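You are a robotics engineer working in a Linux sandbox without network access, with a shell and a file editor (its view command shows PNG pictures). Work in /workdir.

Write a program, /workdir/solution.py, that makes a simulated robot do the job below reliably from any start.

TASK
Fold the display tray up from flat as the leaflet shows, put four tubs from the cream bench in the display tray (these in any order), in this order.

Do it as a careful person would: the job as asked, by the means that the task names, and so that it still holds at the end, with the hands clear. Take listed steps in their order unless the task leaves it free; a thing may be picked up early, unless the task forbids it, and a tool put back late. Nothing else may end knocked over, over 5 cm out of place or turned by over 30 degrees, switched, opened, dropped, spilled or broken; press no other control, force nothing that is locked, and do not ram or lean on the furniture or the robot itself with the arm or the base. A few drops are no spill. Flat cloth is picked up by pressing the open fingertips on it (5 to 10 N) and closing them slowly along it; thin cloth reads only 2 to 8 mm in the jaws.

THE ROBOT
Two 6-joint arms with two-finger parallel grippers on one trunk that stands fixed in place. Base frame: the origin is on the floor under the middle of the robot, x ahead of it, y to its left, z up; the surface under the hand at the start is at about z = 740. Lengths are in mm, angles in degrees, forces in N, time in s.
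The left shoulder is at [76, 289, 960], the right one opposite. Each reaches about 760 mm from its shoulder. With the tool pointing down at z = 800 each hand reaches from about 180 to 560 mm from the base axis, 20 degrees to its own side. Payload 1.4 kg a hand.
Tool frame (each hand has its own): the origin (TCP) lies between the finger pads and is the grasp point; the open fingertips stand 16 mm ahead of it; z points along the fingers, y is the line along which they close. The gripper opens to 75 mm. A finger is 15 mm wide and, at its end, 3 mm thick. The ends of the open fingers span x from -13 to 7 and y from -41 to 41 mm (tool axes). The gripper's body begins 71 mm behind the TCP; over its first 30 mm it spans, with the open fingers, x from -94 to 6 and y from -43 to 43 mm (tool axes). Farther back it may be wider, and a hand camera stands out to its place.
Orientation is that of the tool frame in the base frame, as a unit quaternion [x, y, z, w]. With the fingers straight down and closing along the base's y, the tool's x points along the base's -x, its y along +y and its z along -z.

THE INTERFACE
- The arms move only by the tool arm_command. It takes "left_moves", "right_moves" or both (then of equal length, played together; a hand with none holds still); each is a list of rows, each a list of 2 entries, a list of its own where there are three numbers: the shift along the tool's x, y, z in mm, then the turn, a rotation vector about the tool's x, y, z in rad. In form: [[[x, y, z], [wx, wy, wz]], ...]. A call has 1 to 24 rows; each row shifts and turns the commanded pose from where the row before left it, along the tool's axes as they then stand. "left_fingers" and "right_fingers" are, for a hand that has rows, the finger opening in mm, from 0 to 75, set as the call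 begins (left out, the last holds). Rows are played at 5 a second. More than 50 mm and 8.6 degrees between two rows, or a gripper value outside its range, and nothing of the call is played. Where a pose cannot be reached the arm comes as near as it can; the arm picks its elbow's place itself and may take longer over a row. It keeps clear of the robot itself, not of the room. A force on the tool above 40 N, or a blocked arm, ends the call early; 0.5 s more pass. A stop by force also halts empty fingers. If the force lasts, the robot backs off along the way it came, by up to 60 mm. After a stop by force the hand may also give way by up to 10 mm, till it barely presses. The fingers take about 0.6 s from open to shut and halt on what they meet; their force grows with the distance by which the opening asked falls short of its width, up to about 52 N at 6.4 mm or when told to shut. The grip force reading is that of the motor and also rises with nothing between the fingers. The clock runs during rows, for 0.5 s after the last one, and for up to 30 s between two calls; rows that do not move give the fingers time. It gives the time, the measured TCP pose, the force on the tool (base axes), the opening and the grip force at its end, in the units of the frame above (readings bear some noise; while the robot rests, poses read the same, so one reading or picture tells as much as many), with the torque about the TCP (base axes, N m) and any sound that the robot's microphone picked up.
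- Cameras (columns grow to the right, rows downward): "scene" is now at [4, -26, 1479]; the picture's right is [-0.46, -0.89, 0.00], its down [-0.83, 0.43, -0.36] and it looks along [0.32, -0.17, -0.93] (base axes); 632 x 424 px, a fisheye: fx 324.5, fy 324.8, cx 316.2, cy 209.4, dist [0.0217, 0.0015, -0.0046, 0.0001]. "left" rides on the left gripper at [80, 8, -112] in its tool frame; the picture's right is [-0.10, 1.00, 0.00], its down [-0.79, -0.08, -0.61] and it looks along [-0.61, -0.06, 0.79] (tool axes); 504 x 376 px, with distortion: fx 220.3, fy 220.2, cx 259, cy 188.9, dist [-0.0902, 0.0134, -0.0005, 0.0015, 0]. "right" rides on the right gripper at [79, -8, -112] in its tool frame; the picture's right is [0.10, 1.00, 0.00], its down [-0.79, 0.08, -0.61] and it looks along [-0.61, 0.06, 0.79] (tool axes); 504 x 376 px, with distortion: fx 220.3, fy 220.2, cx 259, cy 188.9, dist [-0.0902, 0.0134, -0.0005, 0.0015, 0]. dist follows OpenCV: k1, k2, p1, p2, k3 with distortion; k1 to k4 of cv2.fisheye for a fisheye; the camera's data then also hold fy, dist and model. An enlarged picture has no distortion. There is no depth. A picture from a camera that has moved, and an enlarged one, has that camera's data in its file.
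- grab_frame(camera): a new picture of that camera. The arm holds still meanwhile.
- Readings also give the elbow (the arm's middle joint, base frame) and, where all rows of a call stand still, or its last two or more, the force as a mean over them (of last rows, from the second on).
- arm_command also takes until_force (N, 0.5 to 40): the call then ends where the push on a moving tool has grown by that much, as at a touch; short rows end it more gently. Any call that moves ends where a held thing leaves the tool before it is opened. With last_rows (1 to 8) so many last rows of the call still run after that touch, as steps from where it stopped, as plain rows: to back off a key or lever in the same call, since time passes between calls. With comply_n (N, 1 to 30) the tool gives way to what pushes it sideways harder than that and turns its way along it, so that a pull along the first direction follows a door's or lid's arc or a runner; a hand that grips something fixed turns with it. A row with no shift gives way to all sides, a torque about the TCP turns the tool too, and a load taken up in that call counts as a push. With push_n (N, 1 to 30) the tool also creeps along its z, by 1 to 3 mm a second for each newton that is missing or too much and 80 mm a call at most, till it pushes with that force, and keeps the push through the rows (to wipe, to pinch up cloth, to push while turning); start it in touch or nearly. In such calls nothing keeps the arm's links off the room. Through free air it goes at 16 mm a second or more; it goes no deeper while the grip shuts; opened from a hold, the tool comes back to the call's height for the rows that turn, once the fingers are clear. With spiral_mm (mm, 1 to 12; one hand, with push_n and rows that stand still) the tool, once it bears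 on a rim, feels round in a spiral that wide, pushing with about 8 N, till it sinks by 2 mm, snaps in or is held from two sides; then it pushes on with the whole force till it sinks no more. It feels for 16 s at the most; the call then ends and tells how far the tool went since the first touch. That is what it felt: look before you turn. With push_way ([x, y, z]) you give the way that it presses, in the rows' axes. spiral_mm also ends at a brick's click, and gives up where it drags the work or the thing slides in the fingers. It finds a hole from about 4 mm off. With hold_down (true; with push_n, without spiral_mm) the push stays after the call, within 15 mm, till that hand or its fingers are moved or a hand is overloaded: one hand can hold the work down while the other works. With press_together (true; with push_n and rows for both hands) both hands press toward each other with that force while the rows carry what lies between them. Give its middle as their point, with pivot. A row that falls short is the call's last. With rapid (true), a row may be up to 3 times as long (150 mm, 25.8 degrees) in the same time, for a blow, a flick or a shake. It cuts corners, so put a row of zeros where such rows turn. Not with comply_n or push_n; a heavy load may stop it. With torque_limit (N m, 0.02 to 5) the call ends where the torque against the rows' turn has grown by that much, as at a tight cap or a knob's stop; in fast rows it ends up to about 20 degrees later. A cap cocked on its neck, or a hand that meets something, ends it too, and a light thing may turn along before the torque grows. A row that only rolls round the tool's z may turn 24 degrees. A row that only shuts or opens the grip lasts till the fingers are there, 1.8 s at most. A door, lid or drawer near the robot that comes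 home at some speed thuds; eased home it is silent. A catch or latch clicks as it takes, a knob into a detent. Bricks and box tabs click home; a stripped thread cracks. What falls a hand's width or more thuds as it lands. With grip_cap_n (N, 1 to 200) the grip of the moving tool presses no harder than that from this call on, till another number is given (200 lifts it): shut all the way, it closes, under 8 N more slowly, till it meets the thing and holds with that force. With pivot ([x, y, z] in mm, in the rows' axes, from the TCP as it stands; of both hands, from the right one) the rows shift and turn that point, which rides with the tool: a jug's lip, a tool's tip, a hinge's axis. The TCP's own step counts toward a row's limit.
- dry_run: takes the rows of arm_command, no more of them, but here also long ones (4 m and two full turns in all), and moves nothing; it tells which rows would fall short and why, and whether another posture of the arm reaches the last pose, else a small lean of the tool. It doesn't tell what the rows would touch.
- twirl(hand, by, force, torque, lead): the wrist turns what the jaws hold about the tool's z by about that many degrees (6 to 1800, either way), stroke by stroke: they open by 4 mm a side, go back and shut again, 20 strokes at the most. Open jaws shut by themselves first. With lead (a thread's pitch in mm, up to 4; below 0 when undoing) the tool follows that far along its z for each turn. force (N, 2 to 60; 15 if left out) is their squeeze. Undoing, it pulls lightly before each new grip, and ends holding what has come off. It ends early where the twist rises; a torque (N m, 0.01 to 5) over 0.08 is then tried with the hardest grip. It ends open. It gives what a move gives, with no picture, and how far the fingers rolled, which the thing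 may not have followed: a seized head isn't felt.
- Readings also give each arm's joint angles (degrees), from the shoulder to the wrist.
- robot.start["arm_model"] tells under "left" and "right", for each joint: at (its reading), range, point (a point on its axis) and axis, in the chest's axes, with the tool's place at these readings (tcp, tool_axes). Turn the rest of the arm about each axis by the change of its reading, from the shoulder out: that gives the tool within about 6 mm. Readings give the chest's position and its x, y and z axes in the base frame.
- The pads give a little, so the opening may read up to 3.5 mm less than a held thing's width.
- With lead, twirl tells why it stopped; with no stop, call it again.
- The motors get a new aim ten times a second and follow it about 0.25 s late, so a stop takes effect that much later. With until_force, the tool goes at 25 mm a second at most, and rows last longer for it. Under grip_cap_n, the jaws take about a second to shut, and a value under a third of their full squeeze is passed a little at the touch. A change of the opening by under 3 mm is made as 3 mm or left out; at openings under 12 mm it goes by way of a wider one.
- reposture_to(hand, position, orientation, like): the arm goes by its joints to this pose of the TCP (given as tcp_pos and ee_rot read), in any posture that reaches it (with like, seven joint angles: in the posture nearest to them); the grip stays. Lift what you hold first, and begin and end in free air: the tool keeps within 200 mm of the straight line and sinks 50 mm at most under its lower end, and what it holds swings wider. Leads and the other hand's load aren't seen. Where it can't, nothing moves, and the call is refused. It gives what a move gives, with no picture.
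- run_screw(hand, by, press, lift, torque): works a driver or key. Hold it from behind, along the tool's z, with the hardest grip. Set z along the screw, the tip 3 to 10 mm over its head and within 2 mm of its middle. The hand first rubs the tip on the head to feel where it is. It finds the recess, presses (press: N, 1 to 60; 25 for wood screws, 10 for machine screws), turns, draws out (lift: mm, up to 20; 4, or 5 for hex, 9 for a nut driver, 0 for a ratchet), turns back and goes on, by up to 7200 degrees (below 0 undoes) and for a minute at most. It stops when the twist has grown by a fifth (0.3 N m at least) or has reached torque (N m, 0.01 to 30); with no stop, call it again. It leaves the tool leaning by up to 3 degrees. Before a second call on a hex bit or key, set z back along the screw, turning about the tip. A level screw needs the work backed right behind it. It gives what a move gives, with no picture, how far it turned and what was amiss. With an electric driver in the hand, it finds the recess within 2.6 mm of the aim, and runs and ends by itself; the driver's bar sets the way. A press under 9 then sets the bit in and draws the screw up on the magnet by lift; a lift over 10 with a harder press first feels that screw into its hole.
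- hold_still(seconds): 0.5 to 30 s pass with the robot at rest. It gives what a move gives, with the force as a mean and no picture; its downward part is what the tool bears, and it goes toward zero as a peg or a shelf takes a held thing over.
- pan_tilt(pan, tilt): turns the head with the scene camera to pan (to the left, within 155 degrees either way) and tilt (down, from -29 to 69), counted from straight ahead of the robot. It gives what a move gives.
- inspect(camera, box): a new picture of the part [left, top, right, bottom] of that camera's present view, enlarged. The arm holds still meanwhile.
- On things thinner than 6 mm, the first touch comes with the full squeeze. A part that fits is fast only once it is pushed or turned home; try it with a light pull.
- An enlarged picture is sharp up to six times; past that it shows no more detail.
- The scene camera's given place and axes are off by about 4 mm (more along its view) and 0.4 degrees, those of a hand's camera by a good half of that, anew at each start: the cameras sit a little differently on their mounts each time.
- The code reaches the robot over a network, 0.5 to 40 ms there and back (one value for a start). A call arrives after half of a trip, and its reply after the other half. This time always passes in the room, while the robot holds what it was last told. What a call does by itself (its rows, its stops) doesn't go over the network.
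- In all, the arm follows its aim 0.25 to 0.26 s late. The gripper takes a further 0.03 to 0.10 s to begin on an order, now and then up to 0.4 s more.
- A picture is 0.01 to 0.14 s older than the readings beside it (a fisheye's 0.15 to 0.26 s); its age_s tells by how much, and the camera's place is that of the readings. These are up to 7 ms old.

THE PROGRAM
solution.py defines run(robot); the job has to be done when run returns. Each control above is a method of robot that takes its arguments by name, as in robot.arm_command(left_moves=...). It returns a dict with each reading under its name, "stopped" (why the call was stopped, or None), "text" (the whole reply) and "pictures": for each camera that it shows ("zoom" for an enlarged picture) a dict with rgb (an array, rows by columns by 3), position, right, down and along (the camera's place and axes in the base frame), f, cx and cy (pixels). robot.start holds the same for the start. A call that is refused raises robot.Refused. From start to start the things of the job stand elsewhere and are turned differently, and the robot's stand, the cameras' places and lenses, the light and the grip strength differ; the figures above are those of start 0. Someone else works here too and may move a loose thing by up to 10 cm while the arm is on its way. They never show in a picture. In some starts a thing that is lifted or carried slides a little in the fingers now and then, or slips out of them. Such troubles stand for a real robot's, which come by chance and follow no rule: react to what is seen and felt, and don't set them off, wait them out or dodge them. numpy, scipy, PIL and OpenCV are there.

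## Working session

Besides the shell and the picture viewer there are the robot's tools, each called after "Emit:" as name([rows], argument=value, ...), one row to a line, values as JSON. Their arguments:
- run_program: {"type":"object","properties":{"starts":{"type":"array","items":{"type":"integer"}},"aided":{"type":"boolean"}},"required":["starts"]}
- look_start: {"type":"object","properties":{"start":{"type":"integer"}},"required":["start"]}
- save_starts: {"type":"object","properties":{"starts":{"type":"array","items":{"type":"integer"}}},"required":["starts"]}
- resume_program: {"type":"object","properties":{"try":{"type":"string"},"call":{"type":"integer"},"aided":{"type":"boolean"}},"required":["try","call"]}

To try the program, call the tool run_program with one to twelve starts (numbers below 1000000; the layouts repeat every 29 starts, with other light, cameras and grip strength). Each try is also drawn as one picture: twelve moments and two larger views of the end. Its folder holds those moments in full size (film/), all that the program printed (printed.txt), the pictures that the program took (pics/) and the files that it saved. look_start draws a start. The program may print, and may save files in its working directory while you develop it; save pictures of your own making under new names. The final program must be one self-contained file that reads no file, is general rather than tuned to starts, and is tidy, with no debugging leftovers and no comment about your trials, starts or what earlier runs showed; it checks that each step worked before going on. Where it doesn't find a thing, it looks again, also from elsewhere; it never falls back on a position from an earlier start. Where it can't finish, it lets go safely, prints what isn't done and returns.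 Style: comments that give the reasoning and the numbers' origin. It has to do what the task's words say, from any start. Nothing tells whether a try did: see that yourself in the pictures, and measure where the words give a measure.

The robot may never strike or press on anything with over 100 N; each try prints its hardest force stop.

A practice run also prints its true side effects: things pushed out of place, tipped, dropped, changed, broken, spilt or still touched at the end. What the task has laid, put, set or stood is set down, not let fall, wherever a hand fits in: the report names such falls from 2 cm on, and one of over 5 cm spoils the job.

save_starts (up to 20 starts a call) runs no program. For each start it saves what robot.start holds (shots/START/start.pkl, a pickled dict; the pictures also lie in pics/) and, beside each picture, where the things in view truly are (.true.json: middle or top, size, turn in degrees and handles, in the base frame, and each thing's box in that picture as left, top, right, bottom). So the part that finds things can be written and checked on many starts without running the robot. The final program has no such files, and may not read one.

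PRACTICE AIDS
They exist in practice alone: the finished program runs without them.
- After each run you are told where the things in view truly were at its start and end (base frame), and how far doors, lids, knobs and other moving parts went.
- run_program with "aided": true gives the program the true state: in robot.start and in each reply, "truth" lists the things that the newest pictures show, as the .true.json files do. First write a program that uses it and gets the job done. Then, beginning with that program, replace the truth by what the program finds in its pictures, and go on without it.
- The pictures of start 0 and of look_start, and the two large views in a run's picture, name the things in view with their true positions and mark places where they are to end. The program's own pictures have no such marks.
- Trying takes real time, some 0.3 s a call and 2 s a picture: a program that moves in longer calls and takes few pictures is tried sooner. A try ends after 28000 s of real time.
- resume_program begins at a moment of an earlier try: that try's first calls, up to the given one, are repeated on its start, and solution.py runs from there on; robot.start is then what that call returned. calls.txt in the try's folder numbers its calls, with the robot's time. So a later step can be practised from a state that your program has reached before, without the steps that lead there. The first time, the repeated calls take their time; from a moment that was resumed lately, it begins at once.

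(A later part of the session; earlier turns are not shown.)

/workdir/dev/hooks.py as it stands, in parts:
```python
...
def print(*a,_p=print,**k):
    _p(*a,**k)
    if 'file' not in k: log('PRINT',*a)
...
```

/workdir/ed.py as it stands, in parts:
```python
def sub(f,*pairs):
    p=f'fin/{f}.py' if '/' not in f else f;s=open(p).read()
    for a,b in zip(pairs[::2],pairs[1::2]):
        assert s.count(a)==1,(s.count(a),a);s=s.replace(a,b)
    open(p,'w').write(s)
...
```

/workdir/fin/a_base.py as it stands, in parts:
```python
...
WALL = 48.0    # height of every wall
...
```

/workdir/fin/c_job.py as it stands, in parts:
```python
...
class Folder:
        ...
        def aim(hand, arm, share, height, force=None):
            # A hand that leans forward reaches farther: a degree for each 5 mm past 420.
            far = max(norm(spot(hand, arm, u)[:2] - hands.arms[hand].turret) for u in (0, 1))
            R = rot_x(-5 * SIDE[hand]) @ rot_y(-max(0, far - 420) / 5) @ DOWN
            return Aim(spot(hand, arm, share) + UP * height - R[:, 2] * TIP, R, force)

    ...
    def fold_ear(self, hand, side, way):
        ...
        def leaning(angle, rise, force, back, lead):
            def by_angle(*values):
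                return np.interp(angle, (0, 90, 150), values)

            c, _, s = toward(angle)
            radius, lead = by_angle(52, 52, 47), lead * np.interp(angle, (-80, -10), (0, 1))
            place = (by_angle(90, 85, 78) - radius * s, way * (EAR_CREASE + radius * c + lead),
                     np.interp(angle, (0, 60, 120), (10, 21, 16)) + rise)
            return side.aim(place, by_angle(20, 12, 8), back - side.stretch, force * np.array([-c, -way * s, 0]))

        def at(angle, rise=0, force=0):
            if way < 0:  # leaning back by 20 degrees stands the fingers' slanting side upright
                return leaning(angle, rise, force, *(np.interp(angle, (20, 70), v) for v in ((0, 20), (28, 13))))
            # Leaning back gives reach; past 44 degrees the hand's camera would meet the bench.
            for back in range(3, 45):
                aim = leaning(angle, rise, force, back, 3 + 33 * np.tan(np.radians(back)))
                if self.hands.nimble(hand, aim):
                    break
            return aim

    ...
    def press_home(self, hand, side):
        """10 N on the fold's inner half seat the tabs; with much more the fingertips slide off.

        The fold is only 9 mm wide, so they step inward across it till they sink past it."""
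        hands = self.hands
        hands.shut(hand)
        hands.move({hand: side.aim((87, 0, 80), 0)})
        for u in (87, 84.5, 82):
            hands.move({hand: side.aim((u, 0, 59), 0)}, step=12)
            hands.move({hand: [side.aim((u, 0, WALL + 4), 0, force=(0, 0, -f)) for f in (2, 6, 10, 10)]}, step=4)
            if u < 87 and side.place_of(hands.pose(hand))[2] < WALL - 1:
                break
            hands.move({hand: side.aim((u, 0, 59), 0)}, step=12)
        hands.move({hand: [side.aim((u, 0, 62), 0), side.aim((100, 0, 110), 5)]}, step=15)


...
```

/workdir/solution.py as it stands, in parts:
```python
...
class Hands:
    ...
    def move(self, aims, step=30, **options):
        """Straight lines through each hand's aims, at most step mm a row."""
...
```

```bash
cd /workdir; sed -n '/^def lay_out_panels/,/^class TopView/p' fin/a_base.py | sed -n '13,$p'; sed -n '/^class BenchMap/,/    def see_tray/p' fin/a_base.py; sed -n '1,/^class Hands/p' fin/b_motion.py; sed -n '1,/^class Lookout/p' fin/c_job.py
```

```text
                                          np.multiply(ear, (sx, sy)))
    for sx in (-1, 1):
        parent = "base"
        for name, *size in (("outer", END_CREASE, 136.3, 82.8, 82.8),
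                            ("top", 136.3, 143.1, 78.6, 78.6), ("inner", 143.1, 189, 78.6, 76.1)):
            panels[name, sx] = Panel(parent, (size[0] * sx, 0, CARD / 2), (0, -sx, 0),
                                     np.multiply(box(*size), (sx, 1)))
            parent = (name, sx)
    return panels


def outline_samples(outline):
    """Points every 5 mm round a panel, and the outline's direction there; the tabs are left out."""
    corners = np.c_[outline, np.zeros(len(outline))]
    points, tangents = [], []
    for a, b in zip(corners, np.roll(corners, -1, 0)):
        count = int(norm(b - a) / 5)
        for i in range(count):
            p = a + (b - a) * (i + 0.5) / count
            if not (abs(p[0]) > 188 and 24 < abs(p[1]) < 62):
                points.append(p)
                tangents.append(unit(b - a))
    return np.array(points), np.array(tangents)


PANELS = lay_out_panels()
HINGES = list(PANELS)[1:]
SAMPLES = {name: outline_samples(panel.outline) for name, panel in PANELS.items()}


def panel_frames(state):
    """Pose of each panel for a tray state: x, y, yaw and the hinge angles, in radians."""
    frames = {"base": (rot(UP * state[2]), on_bench(state[:2]))}
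    for name, angle in zip(HINGES, state[3:]):
        panel = PANELS[name]
        R, t = frames[panel.parent]
        M = rot(np.multiply(panel.axis, angle))
        frames[name] = (R @ M, R @ (panel.pivot - M @ panel.pivot) + t)
    return frames


def panel_edges(state):
    """For each panel, its outline on the lower face and on the upper face, and the direction."""
    edges = []
    for name, (R, t) in panel_frames(state).items():
        points, tangents = SAMPLES[name]
        lower = points @ R.T + t
        edges.append(np.array([lower, lower + CARD * R[:, 2], tangents @ R.T]))
    return edges


def panel_bodies(state):
    return [np.vstack(edge[:2]) for edge in panel_edges(state)]


def normals(pic, points, tangents):
    """Unit normals of the outline in the picture, and the pixels per mm along it."""
    d = project(pic, points + tangents) - project(pic, points)
    scale = norm(d) + 1e-9
    return np.c_[d[:, 1], -d[:, 0]] / scale[:, None], scale


def silhouette(pic, state):
    """The outline samples on the tray's silhouette: face, index, pixel and outward normal."""
    mask = np.zeros(pic["rgb"].shape[:2], "u1")
    for body in panel_bodies(state):
        body = body[in_view(pic, body)]
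        if len(body) > 2:
            fill_hull(mask, project(pic, body))
    lower, upper, tangents = np.concatenate(panel_edges(state), axis=1)
    a, b = project(pic, lower), project(pic, upper)
    across, scale = normals(pic, lower, tangents)
    usable = in_view(pic, lower) & (scale > 0.25 * pic["f"] / norm(lower - pic["position"]))
    parts = []
    for normal in (across, -across):
        face = (((b - a) * normal).sum(1) > 0).astype(int)
        pixels = np.where(face[:, None], b, a)
        free = [sample(mask, pixels + k * normal, 1, order=0) == 0 for k in (2, 5)]
        keep = np.flatnonzero(usable & free[0] & free[1])
        parts.append((face[keep], keep, pixels[keep], normal[keep]))
    return [np.concatenate(pair) for pair in zip(*parts)]


def find_edges(red, teal, pixels, normal, reach, beyond):
    """Along each normal, the steepest rise in red that has teal before it and none beyond.

    The print and the cut edges also rise in red, but the teal goes on behind them."""
    steps = np.arange(-reach, reach + 0.01, 0.5)

    def along(image, offsets):
        line = np.add.outer(steps, offsets)
        return sample(image, pixels[:, None, None] + line[..., None] * normal[:, None, None], np.nan)

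    r, t = along(red, [-4, -1, 1, 4]), along(teal, [-4, *np.linspace(4, max(beyond, 4), 5)])
    rise = np.nan_to_num(r[..., 2] - r[..., 1])
    valid = (t[..., 0] > 0.07) & ~(t[..., 1:] > 0.04).any(-1) & (r[..., 3] > r[..., 0] + 25)
    score = np.where(valid, rise, 0) * (1 - 0.5 * np.abs(steps) / reach)
    i, j = np.arange(len(pixels)), score.argmax(1).clip(1, len(steps) - 2)
    a, b, c = rise[i, j - 1], rise[i, j], rise[i, j + 1]
    peak = steps[j] + 0.5 * np.clip(0.5 * (a - c) / np.minimum(a - 2 * b + c, -1e-6), -1, 1)
    return pixels + normal * peak[:, None], score[i, j] > 10


def cut_edge_fit(pic, teal, state, name):
    """How well the tan top edge of a wall or an ear shows where this state puts it (0 to 1)."""
    points, tangents = SAMPLES[name]
    top = np.abs(points[:, 1]) > 113
    top &= np.abs(points[:, 0]) > 100 if name[0] == "ear" else np.abs(points[:, 0]) < 80
    R, t = panel_frames(state)[name]
    points = (points[top] + UP * CARD / 2) @ R.T + t
    step = normals(pic, points, tangents[top] @ R.T)[0]
    step *= (pic["f"] / norm(points - pic["position"]))[:, None]
    pixels = project(pic, points)
    on, beside = ([sample(teal, pixels + mm * step, 0.05) for mm in offsets]
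                  for offsets in ((-1, 0, 1), (-4.5, 4.5)))
    return np.mean((np.min(on, 0) < 0.06) & (np.max(beside, 0) > 0.09))


def find_fingertips(pic, expected):
    """Pixels of the two dark fingertips, which point up the picture, or None."""
    grey = cv2.GaussianBlur(pic["rgb"][..., 1].astype("f4"), (0, 0), 0.8)
    mm = pic["f"] / 150  # the tips are 150 mm from the camera
    tips = []
    for u, v in expected:
        x0, y0 = max(int(u - 9 * mm), 0), max(int(v - 9 * mm), 0)
        patch = grey[y0:int(v + 14 * mm), x0:int(u + 9 * mm)]
        ground = np.percentile(patch[:int(3 * mm)], 20)
        finger = np.percentile(patch[-int(4 * mm):], 15)
        if ground < finger + 35:
            return None
        # The slits in the card are as dark as a finger, but only 1 mm wide.
        dark = cv2.morphologyEx((patch < (ground + finger) / 2).astype("u1"), cv2.MORPH_OPEN, disc(int(mm)))
        count, labels, stats, _ = cv2.connectedComponentsWithStats(dark)
        if count < 2:
            return None
        rows, columns = np.nonzero(labels == 1 + stats[1:, cv2.CC_STAT_AREA].argmax())
        if rows.min() < 2:
            return None
        tips.append([x0 + columns[rows < rows.min() + 1.5 * mm].mean(), y0 + rows.min() - 0.5])
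    return np.array(tips)


class Belief:
    """One Kalman filter over the errors of the arms and cameras and the state of the tray.

    The hands truly lie several degrees off their readings, which is over 10 mm at the
    fingertips, and a 3 mm edge has to be met. So each arm has, in this order: six joint
    offsets, six joint sags per N m, its base's error and its camera's error."""

    ARM = {"left": np.arange(0, 24), "right": np.arange(24, 48)}
    SCENE, TRAY = np.arange(48, 54), np.arange(54, 69)
    PLAY = np.arange(69, 75)  # what the model leaves out: new for each picture
    SIZE = 75

    def __init__(self, arms):
        self.arms = arms
        rad = np.radians
        arm = np.r_[rad([1, 2, 2, 2.5, 1, 2.5]), rad([0.01, 0.15, 0.15, 0.5, 0.5, 0.3]),
                    2, 2, 2, rad([0.4] * 3), 1.5, 1.5, 3, rad([0.25] * 3)]
        spread = np.r_[arm, arm, 3, 3, 5, rad([0.4] * 3), 50, 50, 0.3, [1e-4] * 12, [1] * 6]
        self.x, self.P = np.zeros(self.SIZE), np.diag(spread ** 2)
        self.rise = dict.fromkeys(HANDS, 0.0)  # of the fingertips over where the pictures put them

    @property
    def tray(self):
        return self.x[self.TRAY]

    @property
    def centre(self):
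        return self.tray[:2]

    @property
    def yaw(self):
        return np.degrees(self.tray[2])

    def hinge(self, *name):
        return np.degrees(self.tray[3 + HINGES.index(name)])

    def reset(self, index, value, spread):
        self.P[index, :] = self.P[:, index] = 0
        self.P[index, index] = np.square(spread)
        self.x[index] = value

    def set_pose(self, centre, yaw, spread):
        """Forgets the tray's pose; a spread in mm stands for 0.4 degrees per mm as well."""
        self.reset(self.TRAY[:3], [*centre, np.radians(yaw)], [spread, spread, spread * 0.007])

    def set_hinge(self, name, degrees, spread=3):
        self.reset(self.TRAY[3 + HINGES.index(name)], np.radians(degrees), np.radians(spread))

    def hand_map(self, hand, p, R):
        """The matrix that turns the state into the hand's error (shift, turn) at this reading."""
        arm, A = self.arms[hand], np.zeros((6, self.SIZE))
        q = arm.solve(p, R)
        if q is not None:
            J = arm.jacobian(q)
            A[:, self.ARM[hand][:18]] = np.c_[J, J * arm.gravity(q), carried_to(p - arm.points[0])]
        return A

    def true_pose(self, hand, p, R):
        error = self.hand_map(hand, p, R) @ self.x
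        return p + error[:3] + UP * self.rise[hand], rot(error[3:]) @ R

    def reading_for(self, hand, p, R):
        """What the hand has to read in order to be truly at this pose."""
        reading = (p, R)
        for _ in range(2):
            error = self.hand_map(hand, *reading) @ self.x
            reading = (p - error[:3] - UP * self.rise[hand], rot(-error[3:]) @ R)
        return reading

    def feel_height(self, hand, believed, known):
        """The pictures leave the fingertips' height 2 mm in doubt, and a touch only 1 mm."""
        self.rise[hand] += 0.7 * np.clip(known - believed, -5, 5)

    def camera_map(self, pic, hand=None, reading=None):
        """The matrix that turns the state into the error of the scene camera or a hand's."""
        if hand is None:
            return np.eye(self.SIZE)[self.SCENE]
        self.reset(self.PLAY, 0, np.r_[[0.6] * 3, np.radians([0.25] * 3)])
        A = self.hand_map(hand, *reading)
        A[:, self.PLAY] = np.eye(6)
        A = carried_to(pic["position"] - reading[0]) @ A
        A[:, self.ARM[hand][18:]] = np.kron(np.eye(2), reading[1] @ MOUNT[hand])
        return A

    def corrected(self, pic, hand=None, reading=None):
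        return displaced(pic, self.camera_map(pic, hand, reading) @ self.x)

    def see_fingertips(self, pic, hand, reading, opening):
        """Ties the hand's camera to its own fingertips (at x = 6 in the tool's frame)."""
        p, R = reading
        tips = np.array([p + R @ [6, g * (opening / 2 + 1.2), TIP] for g in (1, -1)])
        index, axes = self.ARM[hand][18:], np.kron(np.eye(2), R @ MOUNT[hand])

        def pixels(error):
            return project(displaced(pic, axes @ error), tips).ravel()

        expected = pixels(self.x[index])
        seen = find_fingertips(pic, expected.reshape(2, 2))
        if seen is None:
            return False
        J = np.zeros((4, self.SIZE))
        J[:, index] = np.array([pixels(self.x[index] + d) - expected
                                for d in np.eye(6) * 1e-4]).T / 1e-4
        firmness = np.linalg.inv(J @ self.P @ J.T + np.eye(4) * (0.12 * pic["f"] / 150) ** 2)
        miss = seen.ravel() - expected
        if miss @ firmness @ miss > 25:  # five standard deviations: that is not a fingertip
            return False
        gain = self.P @ J.T @ firmness
        self.x = self.x + gain @ miss
        self.P = self.P - gain @ J @ self.P
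        return True

    def see_tray(self, pic, hand=None, reading=None, least=0.35):
        """Fits the silhouette, coarse to fine, and returns the share of the outline that was found.

        A fit is refused, with 0, below the least share or more than nine standard deviations off."""
        M = np.vstack([self.camera_map(pic, hand, reading), np.eye(self.SIZE)[self.TRAY]])
        prior, C = M @ self.x, M @ self.P @ M.T
        firmness, z = np.linalg.inv(C), prior
        red = cv2.GaussianBlur(pic["rgb"][..., 0].astype("f4"), (0, 0), 0.6)
        teal = tealness(pic["rgb"])
        mm = pic["f"] / (220 if hand else 900)  # pixels per mm at the usual distance
        for reach in (24, 24, 12, 6, 3, 3) if hand else (16, 12, 6, 3, 3):
            face, index, pixels, normal = silhouette(displaced(pic, z[:6]), z[6:])
            if len(index) < 20:
                return 0
            edge, found = find_edges(red, teal, pixels, normal, max(reach * mm, 3), min(reach, 12) * mm)

            def misfit(z):
                points = np.concatenate(panel_edges(z[6:]), axis=1)[face, index]
                return ((project(displaced(pic, z[:6]), points) - edge) * normal).sum(1)[found]

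            r = misfit(z)
            J = np.zeros((len(r), len(z)))
            for j in np.flatnonzero(np.diag(C) > 4e-8):
                J[:, j] = (misfit(z + np.eye(len(z))[j] * 1e-4) - r) / 1e-4
            scale, dz = max(reach / 6, 0.6) * mm, np.zeros(len(z))
            for _ in range(5):
                # Cauchy weights shed what the hands hide; three neighbours count as one sample.
                weight = 1 / (3 * (scale ** 2 + (r + J @ dz) ** 2))
                H = (J.T * weight) @ J
                dz = -np.linalg.solve(H + firmness, (J.T * weight) @ r + firmness @ (z - prior))
            z, r = z + dz, r + J @ dz
        found, surprise = (np.abs(r) < 1.5 * mm).sum() / len(index), (z - prior) @ firmness @ (z - prior)
        if found < least or surprise > 80:
            return 0
        gain = self.P @ M.T @ firmness
        self.x = self.x + gain @ (z - prior)
        P = self.P - gain @ (C - np.linalg.inv(H + firmness)) @ gain.T
        self.P = (P + P.T) / 2
        return found

    def see_classified_tray(self, pic, least):
        """From the head, a flat long wall has nearly the outline of one raised by 30 degrees.

        So a wall that is taken to be half up is also tried flat, and the better fit decides."""
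        half_up = [("wall", sy) for sy in (-1, 1)
                   if 10 < self.hinge("wall", sy) < 65 and abs(self.hinge("ear", sy, 1)) < 10]
        before, fits = (self.x, self.P), []
        for wall in [None] + half_up:
            self.x, self.P = (a.copy() for a in before)
            if wall:
                self.set_hinge(wall, 0, spread=6)
            fits.append((self.see_tray(pic, least=least), self.x, self.P))
        found, self.x, self.P = max(fits, key=lambda fit: fit[0])
        return found

    def search_tray(self, view):
        """Slides the tray's shape over the whole top view at every yaw, and takes the best."""
        evidence = np.where(view.teal, 1, -1).astype("f4")
        pad = 60  # cells: half the blank's diagonal and the walls' parallax
        evidence = cv2.copyMakeBorder(evidence, *[pad] * 4, cv2.BORDER_CONSTANT, value=-1)
        best = (0, None, None)
        middle = view.places.mean((0, 1))
        column, row = np.round(view.cells(middle)).astype(int)
        for yaw in self.yaw + np.arange(-90, 90, 4):
            mask = view.cover(panel_bodies(np.r_[middle, np.radians(yaw), self.tray[3:]]))
            shape = np.pad(mask, pad)[row:row + 2 * pad + 1, column:column + 2 * pad + 1]
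            fit = cv2.matchTemplate(evidence, shape.astype("f4"), cv2.TM_CCORR) / shape.sum()
            if fit.max() > best[0]:
< truncated lines 323-435 >
....25 * foot + 0.2 * inside


def find_tubs(pic, centre, half):
    """Places of the upright tubs within a square."""
    orange = orangeness(pic["rgb"])
    places = grid(centre, half, 4)
    places = places[sample(orange, project(pic, on_bench(places, TUB_HEIGHT))) > 0.2]
    fit = tub_fit(pic, orange, places, 4.5) if len(places) else np.zeros(1)
    tubs = []
    while fit.max() > 0.55:
        rough = places[fit.argmax()]
        near = grid(rough, 5, 0.5)
        fine = tub_fit(pic, orange, near, 2.5)
        tub = np.average(near, axis=0, weights=np.maximum(fine - fine.max() + 0.03, 0))
        # Two tubs that overlap in the picture feign a third, which has no orange of its own.
        core = np.vstack([on_bench(grid(tub, 12, 6), z) for z in (15, TUB_HEIGHT)])
        if stray_orange(pic, core, tubs):
            tubs.append(tub)
        fit[norm(places - rough) < 42] = 0
    return tubs


def find_lids(pic, centre):
    """Places of the upright tubs in the tray, whose walls hide their feet.

    A lid is a disc that is reddish all over, and the label has a teal band 15 mm below it."""
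    places, top = grid(centre, 80, 2), TUB_HEIGHT + CARD
    ring = tub_rings(pic, (redness(pic["rgb"]) > 0.06).astype("f4"), places)
    fit = np.min([ring(radius, top, np.arange(0, 360, 15)) for radius in (7, 14, 21)], axis=0)
    fit -= 0.5 * ring(TUB_RADIUS, top - 15, np.arange(130, 231, 10))
    lids = []
    while fit.max() > 0.8:
        near = norm(places - places[fit.argmax()]) < 42
        lids.append(places[near & (fit > fit.max() - 0.05)].mean(0))
        fit[near] = 0
    return lids


def stray_orange(pic, points, tubs):
    """How many of these points show orange that does not belong to one of these upright tubs."""
    known = np.zeros(pic["rgb"].shape[:2], "u1")
    rim = (TUB_RADIUS + 7) * np.array([toward(angle)[::2] for angle in range(0, 360, 20)])
    for tub in tubs:
        fill_hull(known, project(pic, np.vstack([on_bench(tub + rim, z) for z in (0, TUB_HEIGHT + CARD)])))
    pixels = project(pic, points)
    return ((sample(orangeness(pic["rgb"]), pixels) > 0.5) & (sample(known, pixels, order=0) == 0)).sum()


# ---------------------------------------------------------------- the blank

# The tray's frame has X along the long walls, Y across them, and its origin under the base's
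# middle. Sizes are those of the blank's outline and creases as the cameras show them.
CARD = 3.0
WALL_CREASE, EAR_CREASE, END_CREASE = 81.5, 85.0, 88.3
WALL = 48.0    # height of every wall
FLAP = 100.7   # outer wall, top strip and inner wall together
Panel = namedtuple("Panel", "parent pivot axis outline")


def lay_out_panels():
    def box(x0, x1, y0, y1):
        return [(x0, -y0), (x1, -y1), (x1, y1), (x0, y0)]

    panels = {"base": Panel(None, None, None, box(-END_CREASE, END_CREASE, *[WALL_CREASE] * 2))}
    wall = [(-85.3, WALL_CREASE), (85.3, WALL_CREASE), (85.3, 129.5), (-85.3, 129.5)]
    ear = [(85, 84), (158, 84), (162.2, 88), (162.2, 112), (137, 124.2), (85, 127.6)]
    for sy in (-1, 1):
        panels["wall", sy] = Panel("base", (0, WALL_CREASE * sy, CARD / 2), (sy, 0, 0),
                                   np.multiply(wall, (1, sy)))
        for sx in (-1, 1):
            panels["ear", sy, sx] = Panel(("wall", sy), (EAR_CREASE * sx, 0, CARD / 2), (0, -sx, 0),
                                          np.multiply(ear, (sx, sy)))
    for sx in (-1, 1):
        parent = "base"
        for name, *size in (("outer", END_CREASE, 136.3, 82.8, 82.8),
                            ("top", 136.3, 143.1, 78.6, 78.6), ("inner", 143.1, 189, 78.6, 76.1)):
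            panels[name, sx] = Panel(parent, (size[0] * sx, 0, CARD / 2), (0, -sx, 0),
                                     np.multiply(box(*size), (sx, 1)))
            parent = (name, sx)
    return panels


def outline_samples(outline):
    """Points every 5 mm round a panel, and the outline's direction there; the tabs are left out."""
    corners = np.c_[outline, np.zeros(len(outline))]
    points, tangents = [], []
    for a, b in zip(corners, np.roll(corners, -1, 0)):
        count = int(norm(b - a) / 5)
        for i in range(count):
            p = a + (b - a) * (i + 0.5) / count
            if not (abs(p[0]) > 188 and 24 < abs(p[1]) < 62):
                points.append(p)
                tangents.append(unit(b - a))
    return np.array(points), np.array(tangents)


PANELS = lay_out_panels()
HINGES = list(PANELS)[1:]
SAMPLES = {name: outline_samples(panel.outline) for name, panel in PANELS.items()}


def panel_frames(state):
    """Pose of each panel for a tray state: x, y, yaw and the hinge angles, in radians."""
    frames = {"base": (rot(UP * state[2]), on_bench(state[:2]))}
    for name, angle in zip(HINGES, state[3:]):
        panel = PANELS[name]
        R, t = frames[panel.parent]
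        M = rot(np.multiply(panel.axis, angle))
        frames[name] = (R @ M, R @ (panel.pivot - M @ panel.pivot) + t)
    return frames


def panel_edges(state):
    """For each panel, its outline on the lower face and on the upper face, and the direction."""
    edges = []
    for name, (R, t) in panel_frames(state).items():
        points, tangents = SAMPLES[name]
        lower = points @ R.T + t
        edges.append(np.array([lower, lower + CARD * R[:, 2], tangents @ R.T]))
    return edges


def panel_bodies(state):
    return [np.vstack(edge[:2]) for edge in panel_edges(state)]


def normals(pic, points, tangents):
    """Unit normals of the outline in the picture, and the pixels per mm along it."""
    d = project(pic, points + tangents) - project(pic, points)
    scale = norm(d) + 1e-9
    return np.c_[d[:, 1], -d[:, 0]] / scale[:, None], scale


def silhouette(pic, state):
    """The outline samples on the tray's silhouette: face, index, pixel and outward normal."""
    mask = np.zeros(pic["rgb"].shape[:2], "u1")
    for body in panel_bodies(state):
        body = body[in_view(pic, body)]
        if len(body) > 2:
            fill_hull(mask, project(pic, body))
    lower, upper, tangents = np.concatenate(panel_edges(state), axis=1)
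    a, b = project(pic, lower), project(pic, upper)
    across, scale = normals(pic, lower, tangents)
    usable = in_view(pic, lower) & (scale > 0.25 * pic["f"] / norm(lower - pic["position"]))
    parts = []
    for normal in (across, -across):
        face = (((b - a) * normal).sum(1) > 0).astype(int)
        pixels = np.where(face[:, None], b, a)
        free = [sample(mask, pixels + k * normal, 1, order=0) == 0 for k in (2, 5)]
        keep = np.flatnonzero(usable & free[0] & free[1])
        parts.append((face[keep], keep, pixels[keep], normal[keep]))
    return [np.concatenate(pair) for pair in zip(*parts)]


def find_edges(red, teal, pixels, normal, reach, beyond):
    """Along each normal, the steepest rise in red that has teal before it and none beyond.

    The print and the cut edges also rise in red, but the teal goes on behind them."""
    steps = np.arange(-reach, reach + 0.01, 0.5)

    def along(image, offsets):
        line = np.add.outer(steps, offsets)
        return sample(image, pixels[:, None, None] + line[..., None] * normal[:, None, None], np.nan)

    r, t = along(red, [-4, -1, 1, 4]), along(teal, [-4, *np.linspace(4, max(beyond, 4), 5)])
    rise = np.nan_to_num(r[..., 2] - r[..., 1])
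    valid = (t[..., 0] > 0.07) & ~(t[..., 1:] > 0.04).any(-1) & (r[..., 3] > r[..., 0] + 25)
    score = np.where(valid, rise, 0) * (1 - 0.5 * np.abs(steps) / reach)
    i, j = np.arange(len(pixels)), score.argmax(1).clip(1, len(steps) - 2)
    a, b, c = rise[i, j - 1], rise[i, j], rise[i, j + 1]
    peak = steps[j] + 0.5 * np.clip(0.5 * (a - c) / np.minimum(a - 2 * b + c, -1e-6), -1, 1)
    return pixels + normal * peak[:, None], score[i, j] > 10


def cut_edge_fit(pic, teal, state, name):
    """How well the tan top edge of a wall or an ear shows where this state puts it (0 to 1)."""
    points, tangents = SAMPLES[name]
    top = np.abs(points[:, 1]) > 113
    top &= np.abs(points[:, 0]) > 100 if name[0] == "ear" else np.abs(points[:, 0]) < 80
    R, t = panel_frames(state)[name]
    points = (points[top] + UP * CARD / 2) @ R.T + t
    step = normals(pic, points, tangents[top] @ R.T)[0]
    step *= (pic["f"] / norm(points - pic["position"]))[:, None]
    pixels = project(pic, points)
    on, beside = ([sample(teal, pixels + mm * step, 0.05) for mm in offsets]
                  for offsets in ((-1, 0, 1), (-4.5, 4.5)))
    return np.mean((np.min(on, 0) < 0.06) & (np.max(beside, 0) > 0.09))


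def find_fingertips(pic, expected):
    """Pixels of the two dark fingertips, which point up the picture, or None."""
    grey = cv2.GaussianBlur(pic["rgb"][..., 1].astype("f4"), (0, 0), 0.8)
    mm = pic["f"] / 150  # the tips are 150 mm from the camera
    tips = []
    for u, v in expected:
        x0, y0 = max(int(u - 9 * mm), 0), max(int(v - 9 * mm), 0)
        patch = grey[y0:int(v + 14 * mm), x0:int(u + 9 * mm)]
        ground = np.percentile(patch[:int(3 * mm)], 20)
        finger = np.percentile(patch[-int(4 * mm):], 15)
        if ground < finger + 35:
            return None
        # The slits in the card are as dark as a finger, but only 1 mm wide.
        dark = cv2.morphologyEx((patch < (ground + finger) / 2).astype("u1"), cv2.MORPH_OPEN, disc(int(mm)))
        count, labels, stats, _ = cv2.connectedComponentsWithStats(dark)
        if count < 2:
            return None
        rows, columns = np.nonzero(labels == 1 + stats[1:, cv2.CC_STAT_AREA].argmax())
        if rows.min() < 2:
            return None
        tips.append([x0 + columns[rows < rows.min() + 1.5 * mm].mean(), y0 + rows.min() - 0.5])
    return np.array(tips)


class Belief:
    """One Kalman filter over the errors of the arms and cameras and the state of the tray.

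    The hands truly lie several degrees off their readings, which is over 10 mm at the
    fingertips, and a 3 mm edge has to be met. So each arm has, in this order: six joint
    offsets, six joint sags per N m, its base's error and its camera's error."""

    ARM = {"left": np.arange(0, 24), "right": np.arange(24, 48)}
    SCENE, TRAY = np.arange(48, 54), np.arange(54, 69)
    PLAY = np.arange(69, 75)  # what the model leaves out: new for each picture
    SIZE = 75

    def __init__(self, arms):
        self.arms = arms
        rad = np.radians
        arm = np.r_[rad([1, 2, 2, 2.5, 1, 2.5]), rad([0.01, 0.15, 0.15, 0.5, 0.5, 0.3]),
                    2, 2, 2, rad([0.4] * 3), 1.5, 1.5, 3, rad([0.25] * 3)]
        spread = np.r_[arm, arm, 3, 3, 5, rad([0.4] * 3), 50, 50, 0.3, [1e-4] * 12, [1] * 6]
        self.x, self.P = np.zeros(self.SIZE), np.diag(spread ** 2)
        self.rise = dict.fromkeys(HANDS, 0.0)  # of the fingertips over where the pictures put them

    @property
    def tray(self):
        return self.x[self.TRAY]

    @property
    def centre(self):
        return self.tray[:2]

    @property
    def yaw(self):
        return np.degrees(self.tray[2])

    def hinge(self, *name):
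        return np.degrees(self.tray[3 + HINGES.index(name)])

    def reset(self, index, value, spread):
        self.P[index, :] = self.P[:, index] = 0
        self.P[index, index] = np.square(spread)
        self.x[index] = value

    def set_pose(self, centre, yaw, spread):
        """Forgets the tray's pose; a spread in mm stands for 0.4 degrees per mm as well."""
        self.reset(self.TRAY[:3], [*centre, np.radians(yaw)], [spread, spread, spread * 0.007])

    def set_hinge(self, name, degrees, spread=3):
        self.reset(self.TRAY[3 + HINGES.index(name)], np.radians(degrees), np.radians(spread))

    def hand_map(self, hand, p, R):
        """The matrix that turns the state into the hand's error (shift, turn) at this reading."""
        arm, A = self.arms[hand], np.zeros((6, self.SIZE))
        q = arm.solve(p, R)
        if q is not None:
            J = arm.jacobian(q)
            A[:, self.ARM[hand][:18]] = np.c_[J, J * arm.gravity(q), carried_to(p - arm.points[0])]
        return A

    def true_pose(self, hand, p, R):
        error = self.hand_map(hand, p, R) @ self.x
        return p + error[:3] + UP * self.rise[hand], rot(error[3:]) @ R

    def reading_for(self, hand, p, R):
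        """What the hand has to read in order to be truly at this pose."""
        reading = (p, R)
        for _ in range(2):
            error = self.hand_map(hand, *reading) @ self.x
            reading = (p - error[:3] - UP * self.rise[hand], rot(-error[3:]) @ R)
        return reading

    def feel_height(self, hand, believed, known):
        """The pictures leave the fingertips' height 2 mm in doubt, and a touch only 1 mm."""
        self.rise[hand] += 0.7 * np.clip(known - believed, -5, 5)

    def camera_map(self, pic, hand=None, reading=None):
        """The matrix that turns the state into the error of the scene camera or a hand's."""
        if hand is None:
            return np.eye(self.SIZE)[self.SCENE]
        self.reset(self.PLAY, 0, np.r_[[0.6] * 3, np.radians([0.25] * 3)])
        A = self.hand_map(hand, *reading)
        A[:, self.PLAY] = np.eye(6)
        A = carried_to(pic["position"] - reading[0]) @ A
        A[:, self.ARM[hand][18:]] = np.kron(np.eye(2), reading[1] @ MOUNT[hand])
        return A

    def corrected(self, pic, hand=None, reading=None):
        return displaced(pic, self.camera_map(pic, hand, reading) @ self.x)

    def see_fingertips(self, pic, hand, reading, opening):
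        """Ties the hand's camera to its own fingertips (at x = 6 in the tool's frame)."""
        p, R = reading
        tips = np.array([p + R @ [6, g * (opening / 2 + 1.2), TIP] for g in (1, -1)])
        index, axes = self.ARM[hand][18:], np.kron(np.eye(2), R @ MOUNT[hand])

        def pixels(error):
            return project(displaced(pic, axes @ error), tips).ravel()

        expected = pixels(self.x[index])
        seen = find_fingertips(pic, expected.reshape(2, 2))
        if seen is None:
            return False
        J = np.zeros((4, self.SIZE))
        J[:, index] = np.array([pixels(self.x[index] + d) - expected
                                for d in np.eye(6) * 1e-4]).T / 1e-4
        firmness = np.linalg.inv(J @ self.P @ J.T + np.eye(4) * (0.12 * pic["f"] / 150) ** 2)
        miss = seen.ravel() - expected
        if miss @ firmness @ miss > 25:  # five standard deviations: that is not a fingertip
            return False
        gain = self.P @ J.T @ firmness
        self.x = self.x + gain @ miss
        self.P = self.P - gain @ J @ self.P
        return True

    def see_tray(self, pic, hand=None, reading=None, least=0.35):


# ---------------------------------------------------------------- moving the hands

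# A true pose of the TCP, and the force that the tool is to exert at one of its points.
Aim = namedtuple("Aim", "p R force at", defaults=(None, (0, 0, TIP)))


class Hands:


# ---------------------------------------------------------------- looking

class Lookout:
```

```bash
cd /workdir; sed -n '795p;1663p;1667p;1817p' solution.py; cat > e1.py <<'E'
from ed import *
sub('fin/a_base.py','''        index, axes = self.ARM[hand][18:], np.kron''','''        index, axes = self.ARM[hand][18:], np.kron''')
sub('fin/c_job.py','''            return side.aim(place, by_angle(20, 12, 8), back - side.stretch, force * np.array([-c, -way * s, 0]))
''','''            push = force * np.array([-c, -way * s, 0])
            return side.aim(place, by_angle(20, 12, 8), back - side.stretch, push)
''','''                return leaning(angle, rise, force, *(np.interp(angle, (20, 70), v) for v in ((0, 20), (28, 13))))
''','''                back, lead = (np.interp(angle, (20, 70), values) for values in ((0, 20), (28, 13)))
                return leaning(angle, rise, force, back, lead)
''','''            hands.move({hand: [side.aim((u, 0, WALL + 4), 0, force=(0, 0, -f)) for f in (2, 6, 10, 10)]}, step=4)
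''','''            hands.move({hand: [side.aim((u, 0, WALL + 4), 0, force=(0, 0, -f)) for f in (2, 6, 10, 10)]},
                       step=4)
''')
E
python3 e1.py; sed -n 790,797p solution.py
```

```text
            shapes = [(90, 90, 90), (48, 50, 60), (48, 50, 15), *((angle, 3, 3) for angle in range(0, 61, 10))]
            return side.aim(place, by_angle(20, 12, 8), back - side.stretch, force * np.array([-c, -way * s, 0]))
                return leaning(angle, rise, force, *(np.interp(angle, (20, 70), v) for v in ((0, 20), (28, 13))))
            hands.move({hand: [side.aim((u, 0, WALL + 4), 0, force=(0, 0, -f)) for f in (2, 6, 10, 10)]}, step=4)
            names = [part, ("ear", sign, -1), ("ear", sign, 1)]
            shapes = [(84, *(self.hinge(*ear) for ear in names[1:])), (55, -37, -37),
                      *((angle, 0, 0) for angle in range(0, 61, 15))]
        else:
            names = [part, ("top", sign), ("inner", sign)]
            shapes = [(90, 90, 90), (48, 50, 60), (48, 50, 15), *((angle, 3, 3) for angle in range(0, 61, 10))]
        evidence, scores = np.where(view.teal, 1, -1), []
        for shape in shapes:
```

```bash
cd /workdir; cat > e1.py <<'E'
from ed import *
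sub('fin/a_base.py','''            shapes = [(90, 90, 90), (48, 50, 60), (48, 50, 15), *((angle, 3, 3) for angle in range(0, 61, 10))]
''','''            shapes = [(90, 90, 90), (48, 50, 60), (48, 50, 15),
                      *((angle, 3, 3) for angle in range(0, 61, 10))]
''')
E
python3 e1.py; python3 mk.py final; awk 'length>110' solution.py; python3 - <<'E'
import ast,re,collections
s=open('/workdir/solution.py').read();t=ast.parse(s)
names=collections.Counter(re.findall(r'[A-Za-z_]\w*',re.sub(r'""".*?"""|#.*?$','',s,flags=re.S|re.M)))
for n in ast.walk(t):
    if isinstance(n,(ast.FunctionDef,ast.ClassDef)) and names[n.name]<2:print('unused',n.name)
    if isinstance(n,ast.Name) and isinstance(n.ctx,ast.Store) and names[n.id]<2:print('unused var',n.id,n.lineno)
    if isinstance(n,ast.FunctionDef):
        body={m.id for m in ast.walk(n) if isinstance(m,ast.Name) and isinstance(m.ctx,ast.Load)}
        for a in n.args.args:
            if a.arg not in body:print('unused arg',n.name,a.arg)
        for m in ast.walk(n):
            if isinstance(m,ast.Name) and isinstance(m.ctx,ast.Store) and m.id not in body and m.id!='_':print('unused local',n.name,m.id)
print([l for l in s.splitlines() if re.search(r'\b(trial|tried|start \d|run \d|debug|earlier)\b',l)])
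E
python3 mk.py
```

```text
unused run
unused local move path
unused local move path
['        So a wall that is taken to be half up is also tried flat, and the better fit decides."""', '        Friction can feign a touch, so one that comes well short of the aim is tried again."""']
```

Emit:
run_program(starts=[40001,40002,40003,40004,40005,40006,40007,40008,40009,40010,40011,40012])

```text
start 40001: the program ran to its end; ended at 575 s after 375 calls; force stops 0; side effects: none; picture: runs/091_start40001/film.png
truly, at the start (base frame, mm): display tray middle [474.0, -71.0, 741.0], turned -91.0 degrees; tub middle [500.0, -453.0, 780.0], turned -55.0 degrees; display tray inside top [478.0, -71.0, 743.0], turned -91.0 degrees; tub middle [509.0, 251.0, 780.0], turned -120.0 degrees; tub middle [405.0, 200.0, 780.0], turned -88.0 degrees; tub middle [389.0, -304.0, 780.0], turned -128.0 degrees; display tray right front ear middle [367.0, -190.0, 741.0], turned to 0.0 degrees (shut 90.0, open 0.0); display tray left front ear middle [372.0, 53.0, 741.0], turned to 0.0 degrees (shut 90.0, open 0.0); display tray right wall top middle [471.0, -211.0, 741.0], turned to 0.0 degrees (shut 90.0, open 0.0); display tray right outer wall middle [472.0, -184.0, 741.0], turned to 0.0 degrees (shut 90.0, open 0.0); display tray right inner wall middle [470.0, -238.0, 741.0], turned to 0.0 degrees (shut 90.0, open 0.0); display tray front wall middle [368.0, -69.0, 741.0], turned to 0.0 degrees (shut 90.0, open 0.0); display tray left outer wall middle [476.0, 41.0, 741.0], turned to 0.0 degrees (shut 90.0, open 0.0); display tray left wall top middle [477.0, 69.0, 741.0], turned to 0.0 degrees (shut 90.0, open 0.0); display tray left inner wall middle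 [478.0, 96.0, 741.0], turned to 0.0 degrees (shut 90.0, open 0.0); display tray right back ear middle [576.0, -195.0, 741.0], turned to 0.0 degrees (shut 90.0, open 0.0)
truly, at the end (base frame, mm): display tray middle [427.0, -12.0, 741.0], turned -90.0 degrees; tub middle [459.0, -50.0, 783.0], turned -96.0 degrees; display tray inside top [431.0, -12.0, 743.0], turned -90.0 degrees; tub middle [462.0, 27.0, 783.0], turned -172.0 degrees; tub middle [392.0, 27.0, 783.0], turned -124.0 degrees; tub middle [386.0, -47.0, 783.0], turned 11.0 degrees; display tray right front ear middle [382.0, -97.0, 765.0], turned to 89.7 degrees (shut 90.0, open 0.0); display tray left front ear middle [383.0, 73.0, 765.0], turned to 89.7 degrees (shut 90.0, open 0.0); display tray right wall top middle [427.0, -98.0, 790.0], turned to 84.0 degrees (shut 90.0, open 0.0); display tray left wall top middle [428.0, 73.0, 789.0], turned to 93.4 degrees (shut 90.0, open 0.0)
truly, parts that move: display tray right front ear turns from 90 (shut) to 0 (open) degrees: 0 at the start, -78.3 to 160.7 on the way, 89.7 at the end; display tray left front ear turns from 90 (shut) to 0 (open) degrees: 0 at the start, -76.4 to 162 on the way, 89.7 at the end; display tray right wall top turns from 90 (shut) to 0 (open) degrees: 0 at the start, -0.2 to 99.7 on the way, 84 at the end; display tray right outer wall turns from 90 (shut) to 0 (open) degrees: 0 at the start, 0 to 92.3 on the way, 89.4 at the end; display tray right inner wall turns from 90 (shut) to 0 (open) degrees: 0 at the start, 0 to 110.5 on the way, 95.1 at the end; display tray front wall turns from 90 (shut) to 0 (open) degrees: 0 at the start, -0.1 to 161 on the way, 89.4 at the end; display tray left outer wall turns from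 90 (shut) to 0 (open) degrees: 0 at the start, 0 to 90.6 on the way, 89.4 at the end; display tray left wall top turns from 90 (shut) to 0 (open) degrees: 0 at the start, -0.2 to 99.9 on the way, 93.4 at the end
Done: the tray is folded and locked, and the four tubs stand in it.

start 40002: the program ran to its end; ended at 582 s after 385 calls; force stops 0; side effects: none; picture: runs/091_start40002/film.png
truly, at the start (base frame, mm): display tray middle [484.0, 18.0, 741.0], turned 117.0 degrees; tub middle [261.0, -139.0, 780.0], turned -84.0 degrees; display tray inside top [480.0, 16.0, 743.0], turned 117.0 degrees; tub middle [302.0, 222.0, 780.0], turned -64.0 degrees; tub middle [351.0, -181.0, 780.0], turned -115.0 degrees; tub middle [445.0, 367.0, 780.0], turned -82.0 degrees; display tray right inner wall middle [407.0, 166.0, 741.0], turned to 0.0 degrees (shut 90.0, open 0.0); display tray right wall top middle [419.0, 143.0, 741.0], turned to 0.0 degrees (shut 90.0, open 0.0); display tray back wall middle [390.0, -30.0, 741.0], turned to 0.0 degrees (shut 90.0, open 0.0); display tray right outer wall middle [432.0, 118.0, 741.0], turned to 0.0 degrees (shut 90.0, open 0.0); display tray right back ear middle [335.0, 78.0, 741.0], turned to 0.0 degrees (shut 90.0, open 0.0); display tray left back ear middle [447.0, -138.0, 741.0], turned to 0.0 degrees (shut 90.0, open 0.0); display tray right front ear middle [521.0, 174.0, 741.0], turned to 0.0 degrees (shut 90.0, open 0.0); display tray left outer wall middle [535.0, -82.0, 741.0], turned to 0.0 degrees (shut 90.0, open 0.0); display tray left wall top middle [548.0, -106.0, 741.0], turned to 0.0 degrees (shut 90.0, open 0.0); display tray front wall middle [578.0, 67.0, 741.0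], turned to 0.0 degrees (shut 90.0, open 0.0)
truly, at the end (base frame, mm): display tray middle [433.0, -8.0, 741.0], turned -88.0 degrees; tub middle [464.0, 22.0, 783.0], turned -87.0 degrees; display tray inside top [437.0, -8.0, 743.0], turned -88.0 degrees; tub middle [466.0, -45.0, 783.0], turned -150.0 degrees; tub middle [397.0, -41.0, 783.0], turned -74.0 degrees; tub middle [394.0, 29.0, 783.0], turned -101.0 degrees; display tray right front ear middle [390.0, -94.0, 765.0], turned to 89.7 degrees (shut 90.0, open 0.0); display tray right wall top middle [435.0, -93.0, 790.0], turned to 89.3 degrees (shut 90.0, open 0.0); display tray left front ear middle [385.0, 76.0, 765.0], turned to 89.7 degrees (shut 90.0, open 0.0); display tray right outer wall middle [435.0, -97.0, 766.0], turned to 89.4 degrees (shut 90.0, open 0.0)
truly, parts that move: display tray right inner wall turns from 90 (shut) to 0 (open) degrees: 0 at the start, 0 to 110.7 on the way, 89.8 at the end; display tray right wall top turns from 90 (shut) to 0 (open) degrees: 0 at the start, 0 to 99.5 on the way, 89.3 at the end; display tray back wall turns from 90 (shut) to 0 (open) degrees: 0 at the start, -0.1 to 161.2 on the way, 89.4 at the end; display tray right outer wall turns from 90 (shut) to 0 (open) degrees: 0 at the start, -0.1 to 92.3 on the way, 89.4 at the end; display tray right back ear turns from 90 (shut) to 0 (open) degrees: 0 at the start, -78.9 to 162.3 on the way, 89.6 at the end; display tray left back ear turns from 90 (shut) to 0 (open) degrees: 0 at the start, -78.9 to 172 on the way, 89.7 at the end; display tray right front ear turns from 90 (shut) to 0 (open) degrees: 0 at the start, -78.4 to 159.7 on the way, 89.7 at the end; display tray left outer wall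 turns from 90 (shut) to 0 (open) degrees: 0 at the start, 0 to 90.6 on the way, 89.4 at the end
Done: the tray is folded and locked, and the four tubs stand in it.

start 40003: the program ran to its end; ended at 641 s after 420 calls; force stops 0; side effects: none; picture: runs/091_start40003/film.png
truly, at the start (base frame, mm): display tray middle [518.0, 43.0, 741.0], turned 71.0 degrees; tub middle [495.0, -245.0, 780.0], turned -111.0 degrees; display tray inside top [514.0, 44.0, 743.0], turned 71.0 degrees; tub middle [591.0, -223.0, 780.0], turned -115.0 degrees; tub middle [418.0, 356.0, 780.0], turned -115.0 degrees; tub middle [535.0, 342.0, 780.0], turned -84.0 degrees; display tray left back ear middle [380.0, -39.0, 741.0], turned to 0.0 degrees (shut 90.0, open 0.0); display tray left inner wall middle [465.0, -115.0, 741.0], turned to 0.0 degrees (shut 90.0, open 0.0); display tray left wall top middle [473.0, -90.0, 741.0], turned to 0.0 degrees (shut 90.0, open 0.0); display tray left outer wall middle [482.0, -64.0, 741.0], turned to 0.0 degrees (shut 90.0, open 0.0); display tray back wall middle [418.0, 76.0, 741.0], turned to 0.0 degrees (shut 90.0, open 0.0); display tray right back ear middle [458.0, 191.0, 741.0], turned to 0.0 degrees (shut 90.0, open 0.0); display tray left front ear middle [578.0, -106.0, 741.0], turned to 0.0 degrees (shut 90.0, open 0.0); display tray right outer wall middle [554.0, 149.0, 741.0], turned to 0.0 degrees (shut 90.0, open 0.0); display tray right wall top middle [562.0, 175.0, 741.0], turned to 0.0 degrees (shut 90.0, open 0.0); display tray right inner wall middle [571.0, 201.0, 741.0], turned to 0.0 degrees (shut 90.0, open 0.0)
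truly, at the end (base frame, mm): display tray middle [487.0, -24.0, 741.0], turned 92.0 degrees; tub middle [517.0, -62.0, 783.0], turned -96.0 degrees; display tray inside top [483.0, -24.0, 743.0], turned 92.0 degrees; tub middle [449.0, -60.0, 783.0], turned -109.0 degrees; tub middle [514.0, 21.0, 783.0], turned -161.0 degrees; tub middle [446.0, 12.0, 783.0], turned -112.0 degrees; display tray left back ear middle [445.0, -111.0, 765.0], turned to 89.7 degrees (shut 90.0, open 0.0); display tray left wall top middle [490.0, -109.0, 789.0], turned to 91.2 degrees (shut 90.0, open 0.0); display tray left outer wall middle [490.0, -113.0, 766.0], turned to 89.4 degrees (shut 90.0, open 0.0)
truly, parts that move: display tray left back ear turns from 90 (shut) to 0 (open) degrees: 0 at the start, -77 to 158 on the way, 89.7 at the end; display tray left inner wall turns from 90 (shut) to 0 (open) degrees: 0 at the start, 0 to 110.5 on the way, 88 at the end; display tray left wall top turns from 90 (shut) to 0 (open) degrees: 0 at the start, 0 to 99.2 on the way, 91.2 at the end; display tray left outer wall turns from 90 (shut) to 0 (open) degrees: 0 at the start, 0 to 92.7 on the way, 89.4 at the end; display tray back wall turns from 90 (shut) to 0 (open) degrees: 0 at the start, -0.1 to 160.7 on the way, 89.4 at the end; display tray right back ear turns from 90 (shut) to 0 (open) degrees: 0 at the start, -77 to 157.3 on the way, 89.7 at the end; display tray left front ear turns from 90 (shut) to 0 (open) degrees: 0 at the start, -77.4 to 161.4 on the way, 89.6 at the end; display tray right outer wall turns from 90 (shut) to 0 (open) degrees: 0 at the start, 0 to 90.5 on the way, 89.4 at the end
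fold_side was interrupted: the edge of the card does not come up
Done: the tray is folded and locked, and the four tubs stand in it.

start 40004: the program ran to its end; ended at 545 s after 357 calls; force stops 0; side effects: none; picture: runs/091_start40004/film.png
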